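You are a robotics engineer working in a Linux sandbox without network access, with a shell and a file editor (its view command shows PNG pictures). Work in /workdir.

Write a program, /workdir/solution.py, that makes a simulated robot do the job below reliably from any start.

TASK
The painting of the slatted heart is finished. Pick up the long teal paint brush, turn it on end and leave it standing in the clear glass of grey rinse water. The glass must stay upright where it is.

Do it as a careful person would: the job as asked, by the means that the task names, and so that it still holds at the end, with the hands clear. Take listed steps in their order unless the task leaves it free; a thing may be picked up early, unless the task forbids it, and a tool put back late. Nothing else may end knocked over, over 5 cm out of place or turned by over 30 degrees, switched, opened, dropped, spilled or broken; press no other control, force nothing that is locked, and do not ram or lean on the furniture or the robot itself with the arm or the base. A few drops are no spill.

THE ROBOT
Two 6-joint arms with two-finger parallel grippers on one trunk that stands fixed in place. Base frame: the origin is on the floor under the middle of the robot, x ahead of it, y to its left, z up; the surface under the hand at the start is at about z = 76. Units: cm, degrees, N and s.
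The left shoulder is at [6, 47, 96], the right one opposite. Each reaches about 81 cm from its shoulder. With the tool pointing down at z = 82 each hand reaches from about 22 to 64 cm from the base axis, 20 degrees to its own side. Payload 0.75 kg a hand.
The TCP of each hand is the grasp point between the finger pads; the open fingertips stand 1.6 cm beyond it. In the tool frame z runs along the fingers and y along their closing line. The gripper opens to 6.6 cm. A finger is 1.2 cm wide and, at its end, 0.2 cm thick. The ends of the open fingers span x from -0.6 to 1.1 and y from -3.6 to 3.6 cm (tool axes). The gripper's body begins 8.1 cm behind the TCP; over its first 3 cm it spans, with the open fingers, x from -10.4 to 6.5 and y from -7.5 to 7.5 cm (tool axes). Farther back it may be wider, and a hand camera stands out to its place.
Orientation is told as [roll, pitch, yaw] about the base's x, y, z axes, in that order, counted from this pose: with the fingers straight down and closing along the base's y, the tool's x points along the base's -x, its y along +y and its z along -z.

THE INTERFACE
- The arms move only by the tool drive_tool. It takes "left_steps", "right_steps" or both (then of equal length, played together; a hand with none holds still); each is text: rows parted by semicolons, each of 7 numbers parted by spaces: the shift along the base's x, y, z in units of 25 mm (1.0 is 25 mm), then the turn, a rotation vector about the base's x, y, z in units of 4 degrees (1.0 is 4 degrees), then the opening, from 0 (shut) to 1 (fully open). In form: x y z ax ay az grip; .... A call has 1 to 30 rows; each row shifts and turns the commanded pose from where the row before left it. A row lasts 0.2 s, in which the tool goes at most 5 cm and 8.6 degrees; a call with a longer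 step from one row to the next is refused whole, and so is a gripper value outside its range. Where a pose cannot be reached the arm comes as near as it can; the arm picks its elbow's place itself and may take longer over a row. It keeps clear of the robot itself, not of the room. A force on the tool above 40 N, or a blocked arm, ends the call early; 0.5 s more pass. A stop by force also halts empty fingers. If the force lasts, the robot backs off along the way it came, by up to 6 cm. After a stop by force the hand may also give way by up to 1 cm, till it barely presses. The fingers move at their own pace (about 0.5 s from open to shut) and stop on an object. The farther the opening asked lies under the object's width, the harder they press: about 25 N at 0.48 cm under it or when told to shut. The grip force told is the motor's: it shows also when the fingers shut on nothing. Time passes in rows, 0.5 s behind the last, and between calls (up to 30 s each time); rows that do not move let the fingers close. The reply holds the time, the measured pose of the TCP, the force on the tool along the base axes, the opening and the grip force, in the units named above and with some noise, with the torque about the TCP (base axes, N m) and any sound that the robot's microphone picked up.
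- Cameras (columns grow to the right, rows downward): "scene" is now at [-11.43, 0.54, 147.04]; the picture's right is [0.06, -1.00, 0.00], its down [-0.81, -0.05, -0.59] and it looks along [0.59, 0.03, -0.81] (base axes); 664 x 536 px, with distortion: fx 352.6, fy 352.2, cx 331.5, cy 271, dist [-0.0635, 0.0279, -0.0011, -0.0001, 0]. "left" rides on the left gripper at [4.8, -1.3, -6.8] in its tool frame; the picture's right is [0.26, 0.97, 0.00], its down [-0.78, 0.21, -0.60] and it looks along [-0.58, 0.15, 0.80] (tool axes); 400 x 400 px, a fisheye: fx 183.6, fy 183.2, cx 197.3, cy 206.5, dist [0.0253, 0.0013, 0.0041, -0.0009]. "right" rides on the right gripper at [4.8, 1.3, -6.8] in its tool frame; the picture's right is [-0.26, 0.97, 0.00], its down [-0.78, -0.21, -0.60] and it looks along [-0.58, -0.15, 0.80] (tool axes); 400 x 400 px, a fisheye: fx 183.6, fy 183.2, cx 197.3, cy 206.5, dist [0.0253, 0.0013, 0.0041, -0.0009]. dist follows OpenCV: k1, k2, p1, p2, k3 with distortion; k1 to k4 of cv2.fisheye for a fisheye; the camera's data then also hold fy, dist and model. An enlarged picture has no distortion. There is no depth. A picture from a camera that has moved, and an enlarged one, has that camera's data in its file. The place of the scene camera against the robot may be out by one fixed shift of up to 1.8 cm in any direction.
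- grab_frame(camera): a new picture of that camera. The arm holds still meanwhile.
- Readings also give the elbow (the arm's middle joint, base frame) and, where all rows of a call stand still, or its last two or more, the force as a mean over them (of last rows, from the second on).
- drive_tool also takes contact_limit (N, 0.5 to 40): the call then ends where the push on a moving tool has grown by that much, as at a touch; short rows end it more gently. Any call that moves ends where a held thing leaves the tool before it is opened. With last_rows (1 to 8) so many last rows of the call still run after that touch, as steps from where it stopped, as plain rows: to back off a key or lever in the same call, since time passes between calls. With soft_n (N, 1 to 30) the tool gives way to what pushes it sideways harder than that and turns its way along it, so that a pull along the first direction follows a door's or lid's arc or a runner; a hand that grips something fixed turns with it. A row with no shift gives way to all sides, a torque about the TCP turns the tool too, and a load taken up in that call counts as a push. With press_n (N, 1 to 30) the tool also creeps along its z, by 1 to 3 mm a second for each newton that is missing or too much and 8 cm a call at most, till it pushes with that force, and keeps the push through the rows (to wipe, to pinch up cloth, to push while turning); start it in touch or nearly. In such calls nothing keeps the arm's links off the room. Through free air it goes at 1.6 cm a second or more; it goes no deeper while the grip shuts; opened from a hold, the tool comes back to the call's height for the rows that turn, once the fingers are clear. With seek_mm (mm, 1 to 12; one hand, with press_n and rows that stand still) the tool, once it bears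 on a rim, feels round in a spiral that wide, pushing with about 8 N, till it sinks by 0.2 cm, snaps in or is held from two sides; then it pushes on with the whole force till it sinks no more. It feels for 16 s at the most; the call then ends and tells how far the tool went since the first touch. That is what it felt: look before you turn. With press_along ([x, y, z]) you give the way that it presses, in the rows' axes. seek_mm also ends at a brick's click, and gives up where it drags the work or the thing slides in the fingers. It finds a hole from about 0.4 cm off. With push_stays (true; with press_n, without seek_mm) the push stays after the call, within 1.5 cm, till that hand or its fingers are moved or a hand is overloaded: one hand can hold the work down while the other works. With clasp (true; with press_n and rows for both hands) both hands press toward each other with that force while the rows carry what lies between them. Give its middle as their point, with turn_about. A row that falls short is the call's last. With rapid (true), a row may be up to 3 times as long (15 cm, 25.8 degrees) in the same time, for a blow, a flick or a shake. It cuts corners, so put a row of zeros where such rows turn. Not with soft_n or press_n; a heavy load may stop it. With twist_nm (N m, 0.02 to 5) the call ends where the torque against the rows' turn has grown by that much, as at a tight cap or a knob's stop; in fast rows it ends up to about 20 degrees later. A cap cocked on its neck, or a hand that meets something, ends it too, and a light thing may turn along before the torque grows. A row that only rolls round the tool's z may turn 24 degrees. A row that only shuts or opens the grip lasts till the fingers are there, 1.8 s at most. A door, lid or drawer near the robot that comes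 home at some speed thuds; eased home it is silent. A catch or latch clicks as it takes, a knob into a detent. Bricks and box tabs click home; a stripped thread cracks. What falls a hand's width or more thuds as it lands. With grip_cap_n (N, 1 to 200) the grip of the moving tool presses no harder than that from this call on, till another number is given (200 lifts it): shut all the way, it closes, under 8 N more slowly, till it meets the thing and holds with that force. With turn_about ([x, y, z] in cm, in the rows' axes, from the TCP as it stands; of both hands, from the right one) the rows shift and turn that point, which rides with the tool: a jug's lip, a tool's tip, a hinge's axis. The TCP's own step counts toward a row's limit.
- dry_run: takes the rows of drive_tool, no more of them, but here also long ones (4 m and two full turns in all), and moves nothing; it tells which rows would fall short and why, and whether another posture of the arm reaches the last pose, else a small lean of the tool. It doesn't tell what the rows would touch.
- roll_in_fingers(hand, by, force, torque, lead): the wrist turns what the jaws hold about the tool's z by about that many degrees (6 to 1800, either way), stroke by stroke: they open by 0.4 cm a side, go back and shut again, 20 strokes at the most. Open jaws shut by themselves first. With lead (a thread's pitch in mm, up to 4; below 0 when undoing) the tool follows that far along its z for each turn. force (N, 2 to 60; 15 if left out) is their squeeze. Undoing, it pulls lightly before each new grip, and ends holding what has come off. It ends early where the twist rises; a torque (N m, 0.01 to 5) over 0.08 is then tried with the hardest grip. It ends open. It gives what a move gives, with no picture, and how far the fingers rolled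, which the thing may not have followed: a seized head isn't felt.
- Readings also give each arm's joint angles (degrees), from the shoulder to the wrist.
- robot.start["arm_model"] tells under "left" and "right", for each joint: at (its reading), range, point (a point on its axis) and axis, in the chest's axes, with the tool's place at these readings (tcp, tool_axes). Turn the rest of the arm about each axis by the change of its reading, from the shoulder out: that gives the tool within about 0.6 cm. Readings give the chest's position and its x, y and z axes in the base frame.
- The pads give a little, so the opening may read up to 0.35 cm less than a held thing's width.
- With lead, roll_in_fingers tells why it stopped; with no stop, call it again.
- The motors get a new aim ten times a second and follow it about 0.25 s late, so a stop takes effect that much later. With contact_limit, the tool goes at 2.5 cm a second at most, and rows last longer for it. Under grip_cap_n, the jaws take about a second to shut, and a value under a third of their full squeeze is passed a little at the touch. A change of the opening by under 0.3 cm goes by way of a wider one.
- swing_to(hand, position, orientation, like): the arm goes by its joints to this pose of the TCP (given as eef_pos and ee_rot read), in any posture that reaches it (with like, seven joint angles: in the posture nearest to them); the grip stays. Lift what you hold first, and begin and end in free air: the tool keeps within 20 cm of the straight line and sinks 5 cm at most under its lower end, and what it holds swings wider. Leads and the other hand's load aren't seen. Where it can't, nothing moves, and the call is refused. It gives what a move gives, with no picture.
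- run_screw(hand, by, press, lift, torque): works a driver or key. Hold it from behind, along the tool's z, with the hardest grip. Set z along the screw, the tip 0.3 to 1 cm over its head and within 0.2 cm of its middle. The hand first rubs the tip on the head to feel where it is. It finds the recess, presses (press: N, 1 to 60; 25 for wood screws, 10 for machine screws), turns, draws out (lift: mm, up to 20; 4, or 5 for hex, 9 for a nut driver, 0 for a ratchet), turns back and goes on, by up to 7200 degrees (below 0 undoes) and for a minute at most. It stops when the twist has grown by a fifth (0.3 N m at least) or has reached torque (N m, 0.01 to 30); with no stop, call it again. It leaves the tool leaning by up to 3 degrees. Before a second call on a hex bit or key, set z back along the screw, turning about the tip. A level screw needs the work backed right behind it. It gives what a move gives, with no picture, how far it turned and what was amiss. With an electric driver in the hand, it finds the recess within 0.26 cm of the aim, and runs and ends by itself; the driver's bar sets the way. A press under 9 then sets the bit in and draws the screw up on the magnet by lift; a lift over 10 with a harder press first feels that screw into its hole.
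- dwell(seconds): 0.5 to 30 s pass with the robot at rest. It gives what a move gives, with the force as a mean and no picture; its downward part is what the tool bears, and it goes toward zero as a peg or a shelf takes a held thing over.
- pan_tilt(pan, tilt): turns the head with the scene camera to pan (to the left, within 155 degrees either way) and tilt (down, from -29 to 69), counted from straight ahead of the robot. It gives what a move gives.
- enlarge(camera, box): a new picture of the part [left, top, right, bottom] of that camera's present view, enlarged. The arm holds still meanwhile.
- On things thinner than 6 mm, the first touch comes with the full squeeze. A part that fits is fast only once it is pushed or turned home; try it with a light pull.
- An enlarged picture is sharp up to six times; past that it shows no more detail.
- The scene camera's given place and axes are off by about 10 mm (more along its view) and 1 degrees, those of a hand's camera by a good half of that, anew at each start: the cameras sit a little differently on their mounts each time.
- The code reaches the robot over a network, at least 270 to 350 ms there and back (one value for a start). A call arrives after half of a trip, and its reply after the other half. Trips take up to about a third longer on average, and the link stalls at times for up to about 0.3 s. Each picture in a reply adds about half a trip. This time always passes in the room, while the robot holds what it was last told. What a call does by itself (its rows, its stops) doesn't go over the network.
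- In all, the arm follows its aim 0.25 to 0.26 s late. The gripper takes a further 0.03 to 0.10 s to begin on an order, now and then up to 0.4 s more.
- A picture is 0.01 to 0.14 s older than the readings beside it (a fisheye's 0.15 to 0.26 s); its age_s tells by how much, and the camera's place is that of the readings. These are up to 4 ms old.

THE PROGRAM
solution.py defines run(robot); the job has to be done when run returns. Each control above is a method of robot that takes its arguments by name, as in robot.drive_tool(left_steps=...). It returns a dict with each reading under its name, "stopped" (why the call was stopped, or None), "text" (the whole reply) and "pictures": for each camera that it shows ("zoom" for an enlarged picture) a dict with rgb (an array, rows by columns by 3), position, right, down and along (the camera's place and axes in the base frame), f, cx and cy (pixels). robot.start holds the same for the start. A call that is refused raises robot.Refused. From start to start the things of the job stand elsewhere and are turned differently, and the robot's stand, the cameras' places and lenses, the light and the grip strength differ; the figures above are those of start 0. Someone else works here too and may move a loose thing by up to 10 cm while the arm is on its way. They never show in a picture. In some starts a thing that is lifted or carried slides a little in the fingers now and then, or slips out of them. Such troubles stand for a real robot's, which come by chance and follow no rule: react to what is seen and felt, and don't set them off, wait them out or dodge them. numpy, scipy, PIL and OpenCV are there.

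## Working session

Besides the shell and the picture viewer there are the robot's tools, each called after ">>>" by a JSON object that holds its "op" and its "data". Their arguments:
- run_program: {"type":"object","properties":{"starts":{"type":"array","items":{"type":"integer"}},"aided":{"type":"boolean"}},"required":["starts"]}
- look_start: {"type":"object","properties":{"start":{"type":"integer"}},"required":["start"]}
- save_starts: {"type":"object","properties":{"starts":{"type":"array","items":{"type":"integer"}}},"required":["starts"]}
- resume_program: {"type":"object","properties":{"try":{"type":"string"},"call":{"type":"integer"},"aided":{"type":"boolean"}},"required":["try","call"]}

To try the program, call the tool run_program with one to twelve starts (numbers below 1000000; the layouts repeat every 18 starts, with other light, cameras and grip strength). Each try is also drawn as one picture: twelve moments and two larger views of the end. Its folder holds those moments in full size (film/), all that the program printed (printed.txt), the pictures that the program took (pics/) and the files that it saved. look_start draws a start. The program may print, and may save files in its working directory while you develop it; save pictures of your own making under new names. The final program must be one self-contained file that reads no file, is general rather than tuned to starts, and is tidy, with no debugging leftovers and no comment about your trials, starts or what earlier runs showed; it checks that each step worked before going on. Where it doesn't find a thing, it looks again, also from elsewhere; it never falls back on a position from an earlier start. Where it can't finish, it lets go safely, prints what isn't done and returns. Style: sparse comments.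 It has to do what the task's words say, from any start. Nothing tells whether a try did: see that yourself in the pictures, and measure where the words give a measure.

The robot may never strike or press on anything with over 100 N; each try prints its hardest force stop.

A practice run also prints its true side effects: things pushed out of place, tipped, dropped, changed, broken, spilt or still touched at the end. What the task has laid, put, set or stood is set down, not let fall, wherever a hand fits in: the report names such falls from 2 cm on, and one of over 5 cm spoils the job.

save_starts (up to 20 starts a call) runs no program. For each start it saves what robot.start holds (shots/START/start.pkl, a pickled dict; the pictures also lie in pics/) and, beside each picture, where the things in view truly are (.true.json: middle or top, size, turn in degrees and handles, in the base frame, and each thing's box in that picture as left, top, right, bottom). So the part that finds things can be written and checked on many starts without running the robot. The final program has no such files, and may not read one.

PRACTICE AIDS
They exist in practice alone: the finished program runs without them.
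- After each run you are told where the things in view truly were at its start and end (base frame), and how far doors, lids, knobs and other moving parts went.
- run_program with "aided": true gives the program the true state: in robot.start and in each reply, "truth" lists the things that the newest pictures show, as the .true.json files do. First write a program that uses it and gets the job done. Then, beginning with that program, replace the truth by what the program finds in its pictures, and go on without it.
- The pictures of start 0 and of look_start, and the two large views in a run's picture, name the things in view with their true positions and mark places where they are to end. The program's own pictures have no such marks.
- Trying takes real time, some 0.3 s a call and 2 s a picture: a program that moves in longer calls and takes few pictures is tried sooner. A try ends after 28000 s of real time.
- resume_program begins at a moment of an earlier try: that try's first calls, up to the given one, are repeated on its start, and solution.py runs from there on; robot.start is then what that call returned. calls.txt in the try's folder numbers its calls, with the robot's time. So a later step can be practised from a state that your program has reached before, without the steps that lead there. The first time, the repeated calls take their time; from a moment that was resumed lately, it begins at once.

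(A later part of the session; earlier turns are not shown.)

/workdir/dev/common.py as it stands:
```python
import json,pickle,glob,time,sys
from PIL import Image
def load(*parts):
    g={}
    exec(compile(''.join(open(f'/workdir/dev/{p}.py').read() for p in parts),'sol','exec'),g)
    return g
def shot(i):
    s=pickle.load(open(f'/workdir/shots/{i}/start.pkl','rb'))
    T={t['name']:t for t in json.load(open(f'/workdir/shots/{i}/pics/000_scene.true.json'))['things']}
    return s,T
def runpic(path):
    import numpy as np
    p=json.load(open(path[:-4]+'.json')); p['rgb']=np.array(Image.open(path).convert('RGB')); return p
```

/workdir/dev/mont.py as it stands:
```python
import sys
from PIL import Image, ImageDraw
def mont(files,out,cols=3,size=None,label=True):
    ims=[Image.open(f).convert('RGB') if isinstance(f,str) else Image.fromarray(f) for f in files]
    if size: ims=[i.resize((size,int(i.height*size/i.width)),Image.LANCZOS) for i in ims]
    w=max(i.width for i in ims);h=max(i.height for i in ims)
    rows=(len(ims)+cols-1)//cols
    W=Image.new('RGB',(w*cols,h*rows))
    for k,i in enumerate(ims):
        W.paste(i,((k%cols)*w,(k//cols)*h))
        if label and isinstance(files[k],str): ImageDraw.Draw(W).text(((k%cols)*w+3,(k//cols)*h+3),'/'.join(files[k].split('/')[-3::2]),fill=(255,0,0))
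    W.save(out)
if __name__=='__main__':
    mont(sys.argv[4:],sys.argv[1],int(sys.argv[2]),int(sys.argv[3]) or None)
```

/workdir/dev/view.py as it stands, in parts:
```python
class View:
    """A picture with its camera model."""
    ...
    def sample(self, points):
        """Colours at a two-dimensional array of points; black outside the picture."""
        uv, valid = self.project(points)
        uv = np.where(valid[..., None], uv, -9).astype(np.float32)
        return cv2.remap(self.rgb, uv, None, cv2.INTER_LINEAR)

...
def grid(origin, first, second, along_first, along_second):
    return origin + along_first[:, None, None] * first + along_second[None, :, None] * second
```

View /workdir/start0/pics/000_scene.png

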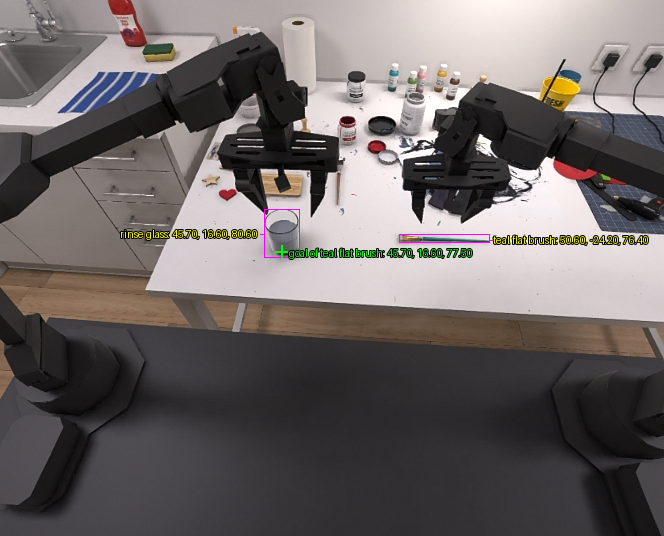

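```bash
cd /workdir; cat > /tmp/l.py <<'E'
import sys; sys.path.insert(0,'dev')
from common import *
import numpy as np
for i in range(18):
    s,T=shot(i)
    b=T.get('teal flat brush');g=T.get('rinse glass')
    print(i,b['centre'],b['yaw'],g['centre'],s['head pan, tilt'],s['left_eef_pos'],s['right_eef_pos'],s['chest position'], s['pictures']['scene']['position'])
print(s['arm_model']['right']['range'])
E
python3 /tmp/l.py; python3 dev/mont.py /tmp/m.png 4 500 shots/{1,2,3,5,7,9,10,13,14,15,16,17}/pics/000_scene.png
```

```text
0 [50.6, -24.2, 76.4] 92.0 [45.7, 16.6, 80.6] [3.4, 53.8] [27.1, 10.5, 109.3] [31.89, -15.23, 103.81] [-0.0, -0.01, 95.99] [-11.43   0.54 147.04]
1 [38.0, -10.4, 76.4] 139.0 [41.2, 13.2, 80.6] [-9.2, 48.0] [31.33, 16.64, 107.1] [32.63, -13.76, 103.81] [0.0, -0.01, 95.99] [-10.73  -1.62 148.03]
2 [42.7, -15.9, 76.4] 4.0 [40.0, 12.7, 80.6] [-1.6, 41.3] [32.87, 13.3, 103.78] [31.78, -15.64, 103.88] [-0.0, 0.01, 96.0] [ -9.8   -0.3  149.26]
3 [37.0, -18.7, 76.4] -116.0 [40.3, 10.6, 80.6] [-16.1, 55.5] [33.26, 12.15, 103.77] [30.77, -17.6, 108.77] [0.0, -0.01, 96.0] [-12.02  -2.51 146.78]
4 [32.5, -10.7, 76.4] -75.0 [32.6, 19.9, 80.6] [14.5, 48.9] [29.53, 19.6, 110.65] [34.16, -9.27, 103.69] [-0.01, 0.01, 96.01] [-11.04   2.5  147.86]
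5 [33.8, -11.1, 76.4] -26.0 [37.3, 8.2, 80.6] [15.7, 66.6] [27.49, 9.39, 108.26] [36.96, -19.6, 103.83] [-0.01, 0.01, 96.01] [-13.78   1.95 145.2 ]
6 [34.5, -11.9, 76.4] 57.0 [32.5, 8.2, 80.6] [-5.1, 53.5] [27.68, 8.73, 106.07] [27.23, -10.04, 110.51] [-0.02, -0.0, 96.0] [-11.4   -0.82 147.1 ]
7 [32.0, -14.9, 76.4] -106.0 [43.9, 12.9, 80.6] [-13.6, 59.1] [32.66, 13.73, 103.73] [31.33, -16.57, 109.61] [0.0, -0.02, 96.0] [-12.47  -1.99 146.22]
8 [32.9, -10.3, 76.4] -68.0 [42.9, 8.5, 80.6] [-3.2, 46.5] [27.36, 9.79, 108.97] [35.98, -21.36, 106.41] [0.0, -0.01, 96.0] [-10.43  -0.58 148.29]
9 [34.3, 9.3, 76.4] -29.0 [52.0, 31.6, 80.6] [8.8, 43.8] [35.36, 40.27, 111.2] [28.9, 1.52, 103.5] [0.02, 0.01, 95.99] [-10.22   1.63 148.78]
10 [46.2, -10.1, 76.4] 101.0 [33.9, 7.8, 80.6] [-9.1, 63.4] [31.88, 15.55, 106.25] [32.93, -12.92, 103.79] [0.0, -0.0, 96.0] [-13.04  -1.23 145.62]
11 [30.1, -17.4, 76.4] -84.0 [40.7, 10.3, 80.6] [-2.0, 55.1] [33.15, 12.49, 103.75] [31.7, -15.89, 103.87] [0.01, -0.01, 95.99] [-11.61  -0.32 146.84]
12 [44.1, -11.5, 76.4] 90.0 [41.7, 11.1, 80.6] [-7.8, 51.0] [30.89, 17.34, 107.3] [27.63, -8.78, 106.89] [0.01, -0.01, 96.0] [-11.1   -1.32 147.52]
13 [33.9, -21.0, 76.4] 36.0 [37.8, 8.9, 80.6] [-16.0, 45.1] [33.53, 11.59, 103.77] [29.38, -19.81, 112.49] [-0.0, 0.0, 96.0] [-10.64  -2.89 148.55]
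14 [52.0, -8.8, 76.4] -91.0 [43.2, 2.2, 80.6] [-16.4, 59.4] [28.37, 5.9, 109.55] [31.41, -16.43, 103.86] [0.01, 0.0, 96.0] [-12.62  -2.37 146.18]
15 [37.0, -10.8, 76.4] 99.0 [43.6, 11.1, 80.6] [7.4, 48.8] [26.95, 10.84, 108.61] [33.33, -11.95, 103.77] [-0.01, 0.0, 95.99] [-10.8    1.29 147.88]
16 [36.4, -12.9, 76.4] 130.0 [23.4, 10.2, 80.6] [11.1, 68.8] [33.78, 10.6, 103.72] [27.12, -10.18, 109.03] [-0.0, 0.0, 96.0] [-14.04   1.31 144.93]
17 [31.7, -13.2, 76.4] 70.0 [35.5, 29.5, 80.6] [5.3, 61.9] [27.48, 22.4, 114.36] [28.27, -6.65, 109.11] [0.0, 0.02, 95.98] [-12.73   0.74 145.82]
[[-175.0, 175.0], [-104.0, 70.0], [0.0, 0.0], [2.0, 178.0], [-175.0, 175.0], [-105.0, 126.0], [-175.0, 175.0]]
```

View /tmp/m.png

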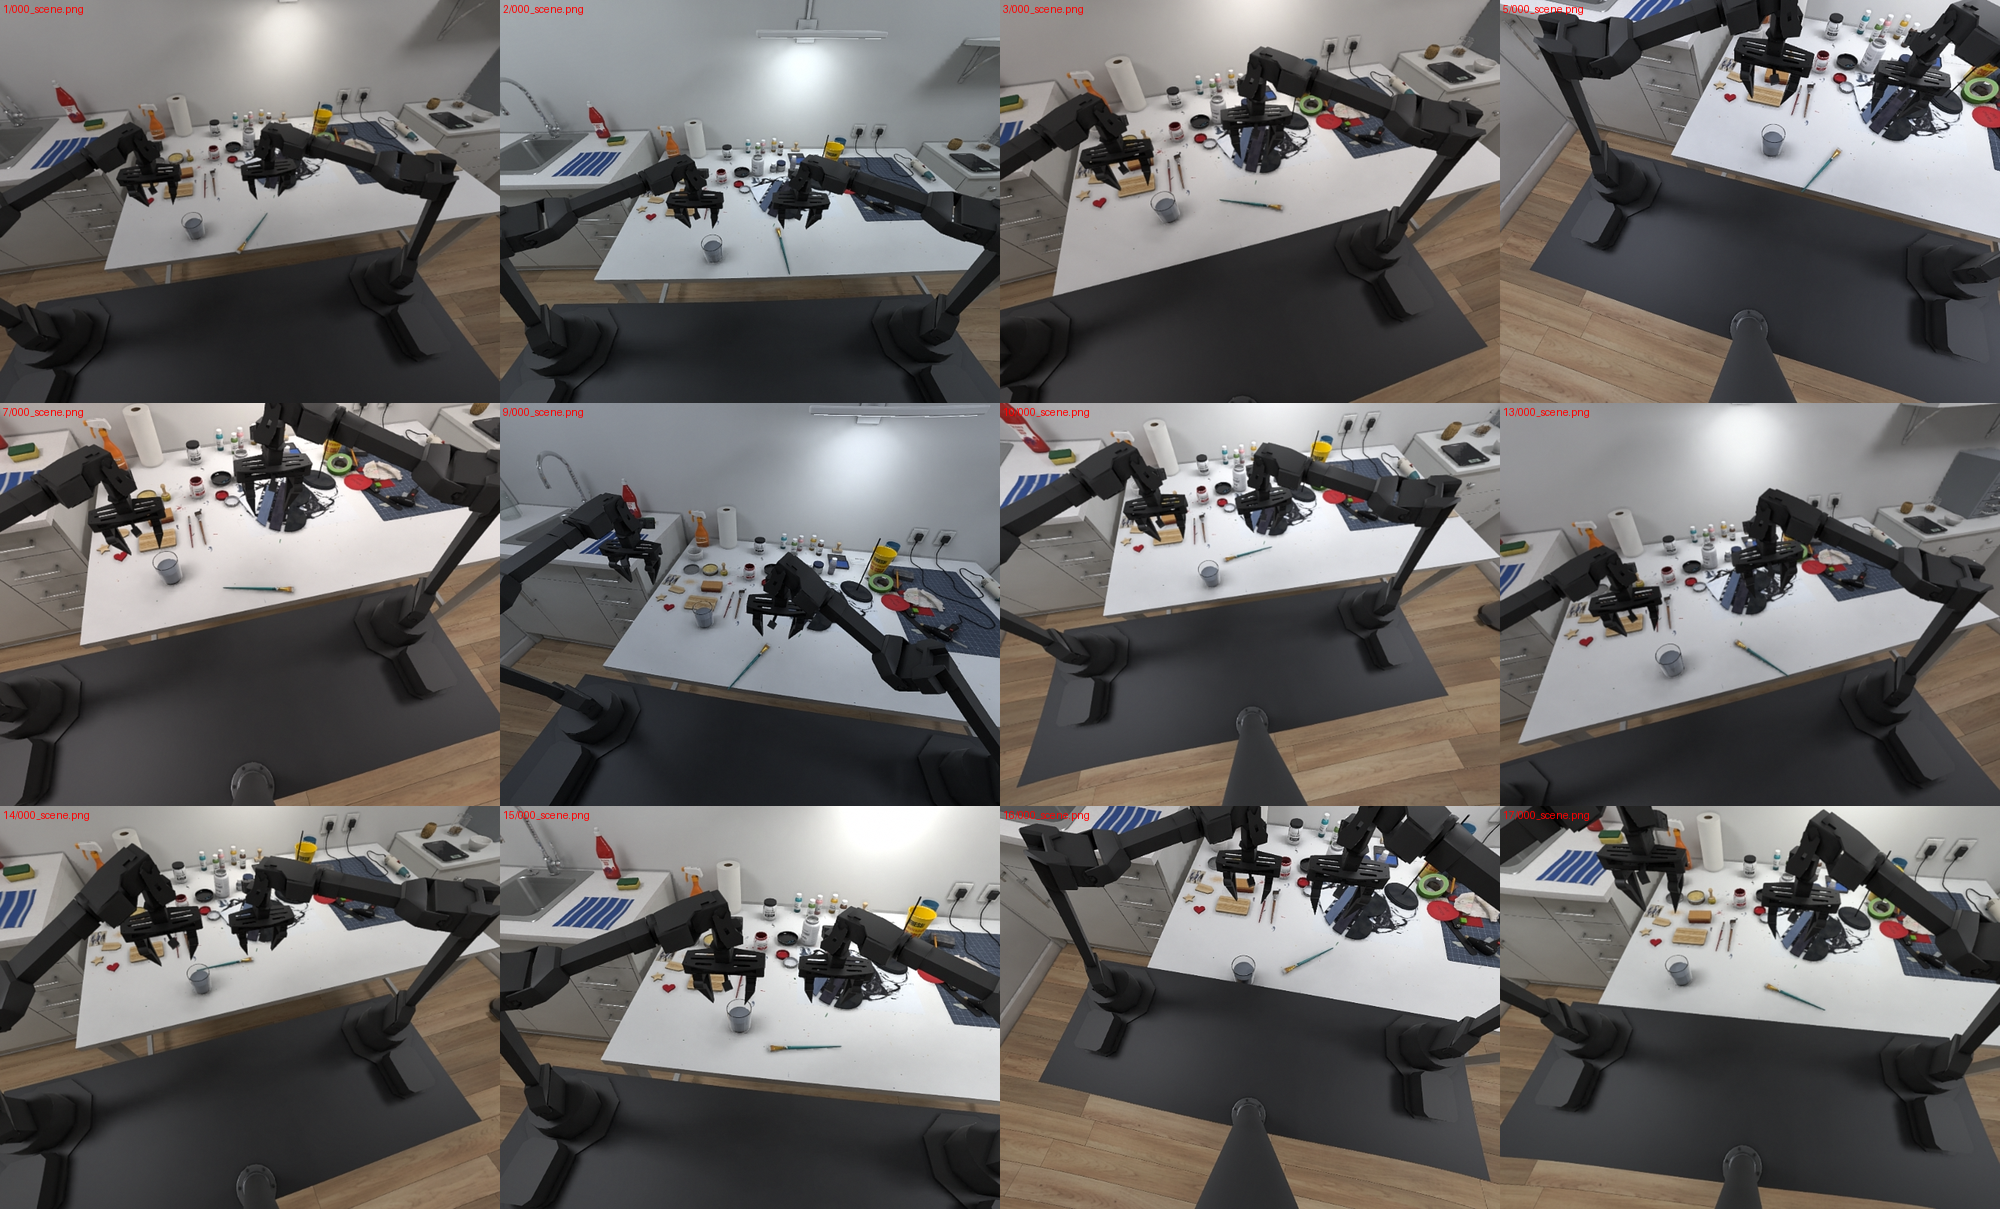

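```bash
cd /workdir; cat > /tmp/l.py <<'E'
import sys; sys.path.insert(0,'dev')
from common import *
from mont import mont
import numpy as np
L=pickle.load(open('runs/014_start6/log.pkl','rb'))
for i,l in enumerate(L): print(i,l[0],l[1],end='; ')
idx=[i for i,l in enumerate(L) if l[1].endswith('zoom') or l[1]=='right']
idx=idx[:16]
print(idx)
mont([np.asarray(L[i][2]['rgb']) for i in idx],'/tmp/m.png',4,450)
E
python3 /tmp/l.py
```

```text
0 over right; 1 low right; 2 low scene; 3 lift right; 4 lift scene; 5 lift scene_zoom; 6 upright scene; 7 upright scene_zoom; 8 above scene; 9 above scene_zoom; 10 above right; 11  scene; 12 m left; 13 m left_zoom; 14 m left; 15 m left_zoom; 16 m left; 17 m left_zoom; 18 m left; 19 m left_zoom; 20 m left; 21 m left_zoom; 22 lean scene; 23 lean scene_zoom; 24 open left; 25 open left_zoom; 26 open left; 27 open left_zoom; 28 open left; 29 open left_zoom; 30 back scene; 31 back scene_zoom; 32 back left; 33 back left_zoom; [0, 1, 3, 5, 7, 9, 10, 13, 15, 17, 19, 21, 23, 25, 27, 29]
```

View /tmp/m.png

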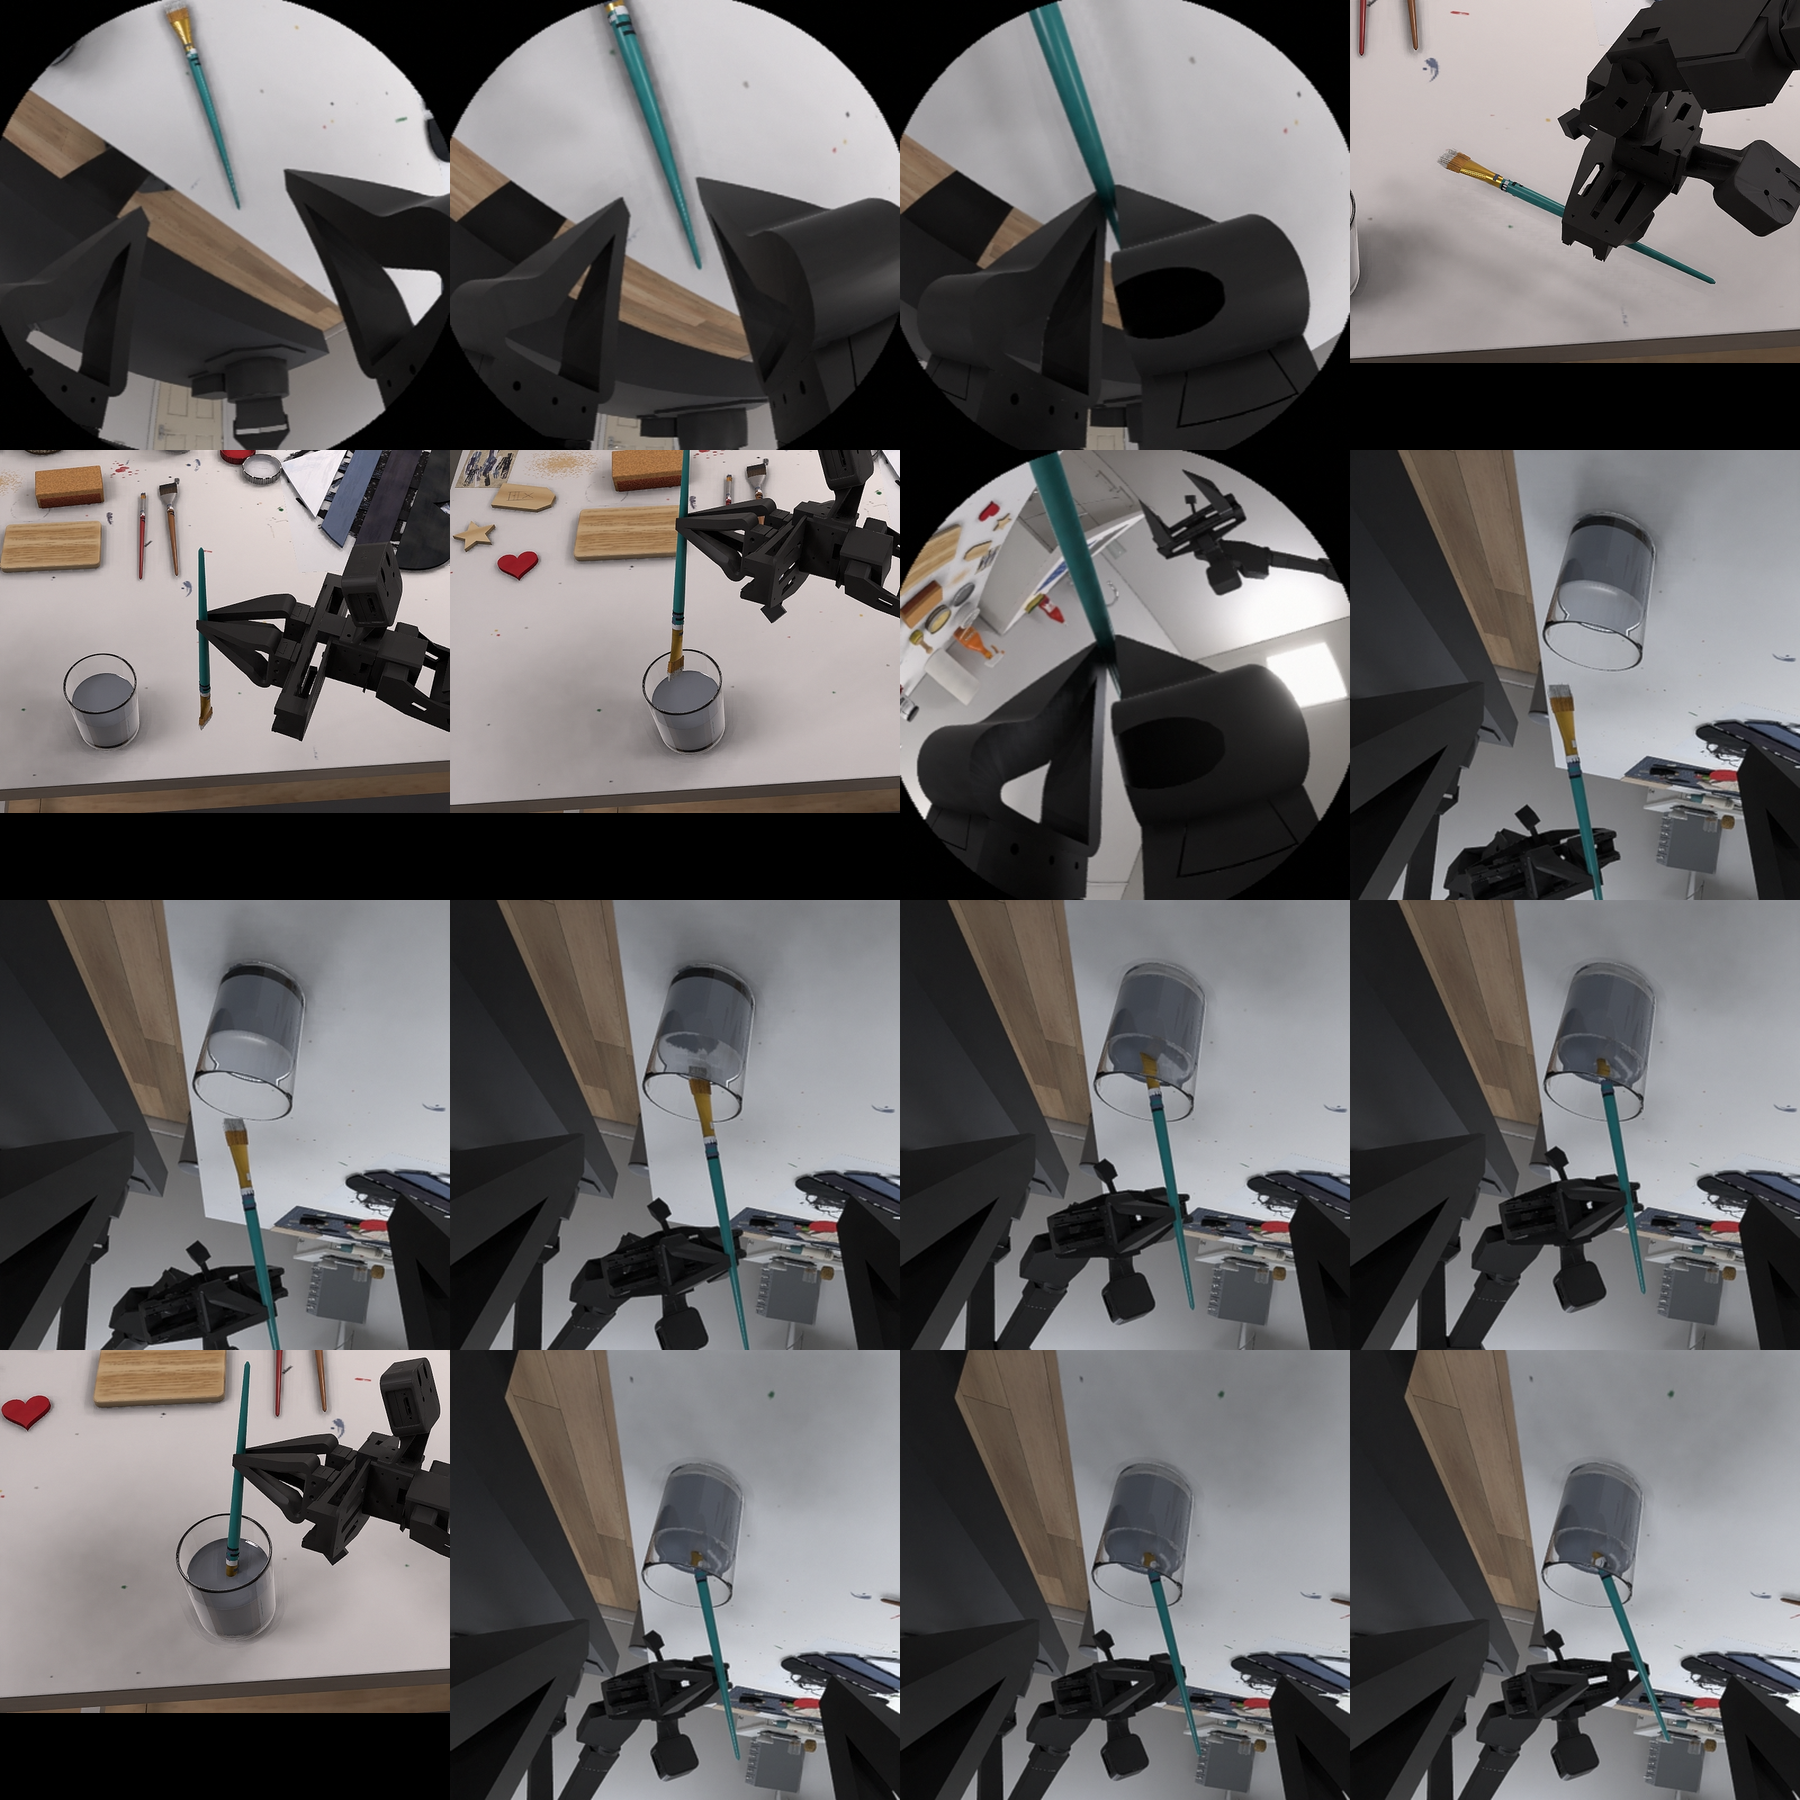

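```bash
cd /workdir; cat > /tmp/l.py <<'E'
import sys; sys.path.insert(0,'dev')
from common import *
import numpy as np
g=load('kin','view'); globals().update(g)
L=pickle.load(open('runs/014_start6/log.pkl','rb'))
for i in (20,22,24,26,28,30,32):
    print(L[i][0],[(t['centre'],t['yaw'],t['tilt'],t['foot_top_z']) for t in L[i][3] if t['name'] in('teal flat brush','rinse glass')])
def white(rgb):
    px=rgb[::3,::3].reshape(-1,3); top=px.max(1); sat=(top-px.min(1))/(top+1)
    level=np.percentile(top,90)
    ok=(top<250)&(top>0.5*level)&(sat<0.25)
    c=np.median(px[ok]/px[ok].mean(1,keepdims=True),0)
    return c*level/c.max()
for i in range(0,54,3):
    s,T=shot(i); out=[]
    for cam in('scene','right'):
        v=View(s['pictures'][cam]); w=white(v.rgb)
        B=np.array(T['teal flat brush']['centre'])
        a=np.arange(-17,17,.15); im=v.sample(grid(B,np.array([1.,0,0]),np.array([0,1.,0]),a,a))/w
        R,G,Bl=np.moveaxis(im,-1,0)
        t=np.minimum(G,Bl)-R-.5*abs(G-Bl); k=np.argsort(-t.ravel())[:150]
        wm=R-Bl; 
        out+=[cam,w.round().astype(int).tolist(),im.reshape(-1,3)[k].mean(0).round(2).tolist(),round(float(t.ravel()[k].mean()),2)]
    print(i,*out)
E
python3 /tmp/l.py
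```

```text
m [([35.4, 6.8, 88.7], 156.0, 85, [77.3, 100.0]), ([32.5, 8.2, 80.6], 22.0, 0, [76.0, 85.2])]
lean [([35.4, 6.8, 88.7], 156.0, 85, [77.3, 100.0]), ([32.5, 8.2, 80.6], 22.0, 0, [76.0, 85.2])]
open [([35.6, 6.7, 88.4], 156.0, 85, [77.1, 99.6]), ([32.5, 8.2, 80.6], 22.0, 0, [76.0, 85.2])]
open [([36.2, 6.5, 88.1], 156.0, 84, [77.1, 99.1]), ([32.5, 8.2, 80.6], 22.0, 0, [76.0, 85.2])]
open [([36.7, 6.2, 87.3], 157.0, 82, [77.1, 97.5]), ([32.5, 8.2, 80.6], 22.0, 0, [76.0, 85.2])]
back [([36.7, 6.2, 87.3], 157.0, 82, [77.1, 97.5]), ([32.5, 8.2, 80.6], 22.0, 0, [76.0, 85.2])]
back [([36.7, 6.2, 87.3], 157.0, 82, [77.1, 97.5]), ([32.5, 8.2, 80.6], 22.0, 0, [76.0, 85.2])]
0 scene [224, 214, 214] [0.28999999165534973, 0.5199999809265137, 0.5299999713897705] 0.22 right [220, 218, 223] [0.36000001430511475, 0.5600000023841858, 0.5699999928474426] 0.19
3 scene [192, 187, 184] [0.28999999165534973, 0.4699999988079071, 0.47999998927116394] 0.17 right [223, 222, 223] [0.3100000023841858, 0.5199999809265137, 0.5299999713897705] 0.21
6 scene [223, 211, 209] [0.2800000011920929, 0.5099999904632568, 0.5199999809265137] 0.22 right [218, 215, 217] [0.28999999165534973, 0.5199999809265137, 0.5299999713897705] 0.22
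9 scene [160, 167, 175] [0.27000001072883606, 0.49000000953674316, 0.5099999904632568] 0.21 right [200, 199, 197] [0.25, 0.5299999713897705, 0.5400000214576721] 0.27
12 scene [177, 176, 178] [0.3100000023841858, 0.5, 0.5099999904632568] 0.18 right [168, 168, 170] [0.25, 0.47999998927116394, 0.49000000953674316] 0.22
15 scene [217, 217, 216] [0.25, 0.4699999988079071, 0.47999998927116394] 0.21 right [210, 214, 212] [0.25, 0.5199999809265137, 0.5299999713897705] 0.27
18 scene [200, 195, 192] [0.27000001072883606, 0.49000000953674316, 0.5099999904632568] 0.22 right [229, 227, 226] [0.38999998569488525, 0.550000011920929, 0.5600000023841858] 0.15
21 scene [179, 180, 183] [0.25999999046325684, 0.4300000071525574, 0.44999998807907104] 0.17 right [199, 199, 205] [0.2800000011920929, 0.5, 0.5099999904632568] 0.21
24 scene [178, 176, 168] [0.25999999046325684, 0.4399999976158142, 0.4399999976158142] 0.18 right [209, 203, 187] [0.25999999046325684, 0.49000000953674316, 0.49000000953674316] 0.22
27 scene [160, 157, 157] [0.30000001192092896, 0.5, 0.5099999904632568] 0.19 right [186, 195, 200] [0.23999999463558197, 0.47999998927116394, 0.5] 0.23
30 scene [210, 209, 206] [0.3400000035762787, 0.5099999904632568, 0.5299999713897705] 0.17 right [219, 222, 225] [0.28999999165534973, 0.5, 0.5099999904632568] 0.21
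33 scene [187, 184, 186] [0.30000001192092896, 0.49000000953674316, 0.5] 0.18 right [195, 193, 199] [0.2199999988079071, 0.49000000953674316, 0.5099999904632568] 0.26
36 scene [205, 207, 208] [0.3100000023841858, 0.5199999809265137, 0.5400000214576721] 0.21 right [240, 221, 215] [0.4000000059604645, 0.550000011920929, 0.5600000023841858] 0.15
39 scene [163, 166, 168] [0.23000000417232513, 0.41999998688697815, 0.4300000071525574] 0.19 right [182, 184, 190] [0.25999999046325684, 0.47999998927116394, 0.49000000953674316] 0.22
42 scene [178, 175, 174] [0.23999999463558197, 0.4399999976158142, 0.44999998807907104] 0.2 right [218, 218, 220] [0.27000001072883606, 0.5199999809265137, 0.5299999713897705] 0.24
45 scene [175, 176, 176] [0.30000001192092896, 0.5199999809265137, 0.5299999713897705] 0.21 right [179, 178, 178] [0.25999999046325684, 0.5199999809265137, 0.5299999713897705] 0.25
48 scene [209, 200, 193] [0.28999999165534973, 0.49000000953674316, 0.5] 0.19 right [248, 245, 249] [0.27000001072883606, 0.5099999904632568, 0.5199999809265137] 0.23
51 scene [183, 166, 162] [0.2800000011920929, 0.4699999988079071, 0.47999998927116394] 0.18 right [198, 195, 199] [0.20999999344348907, 0.4699999988079071, 0.49000000953674316] 0.26
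```

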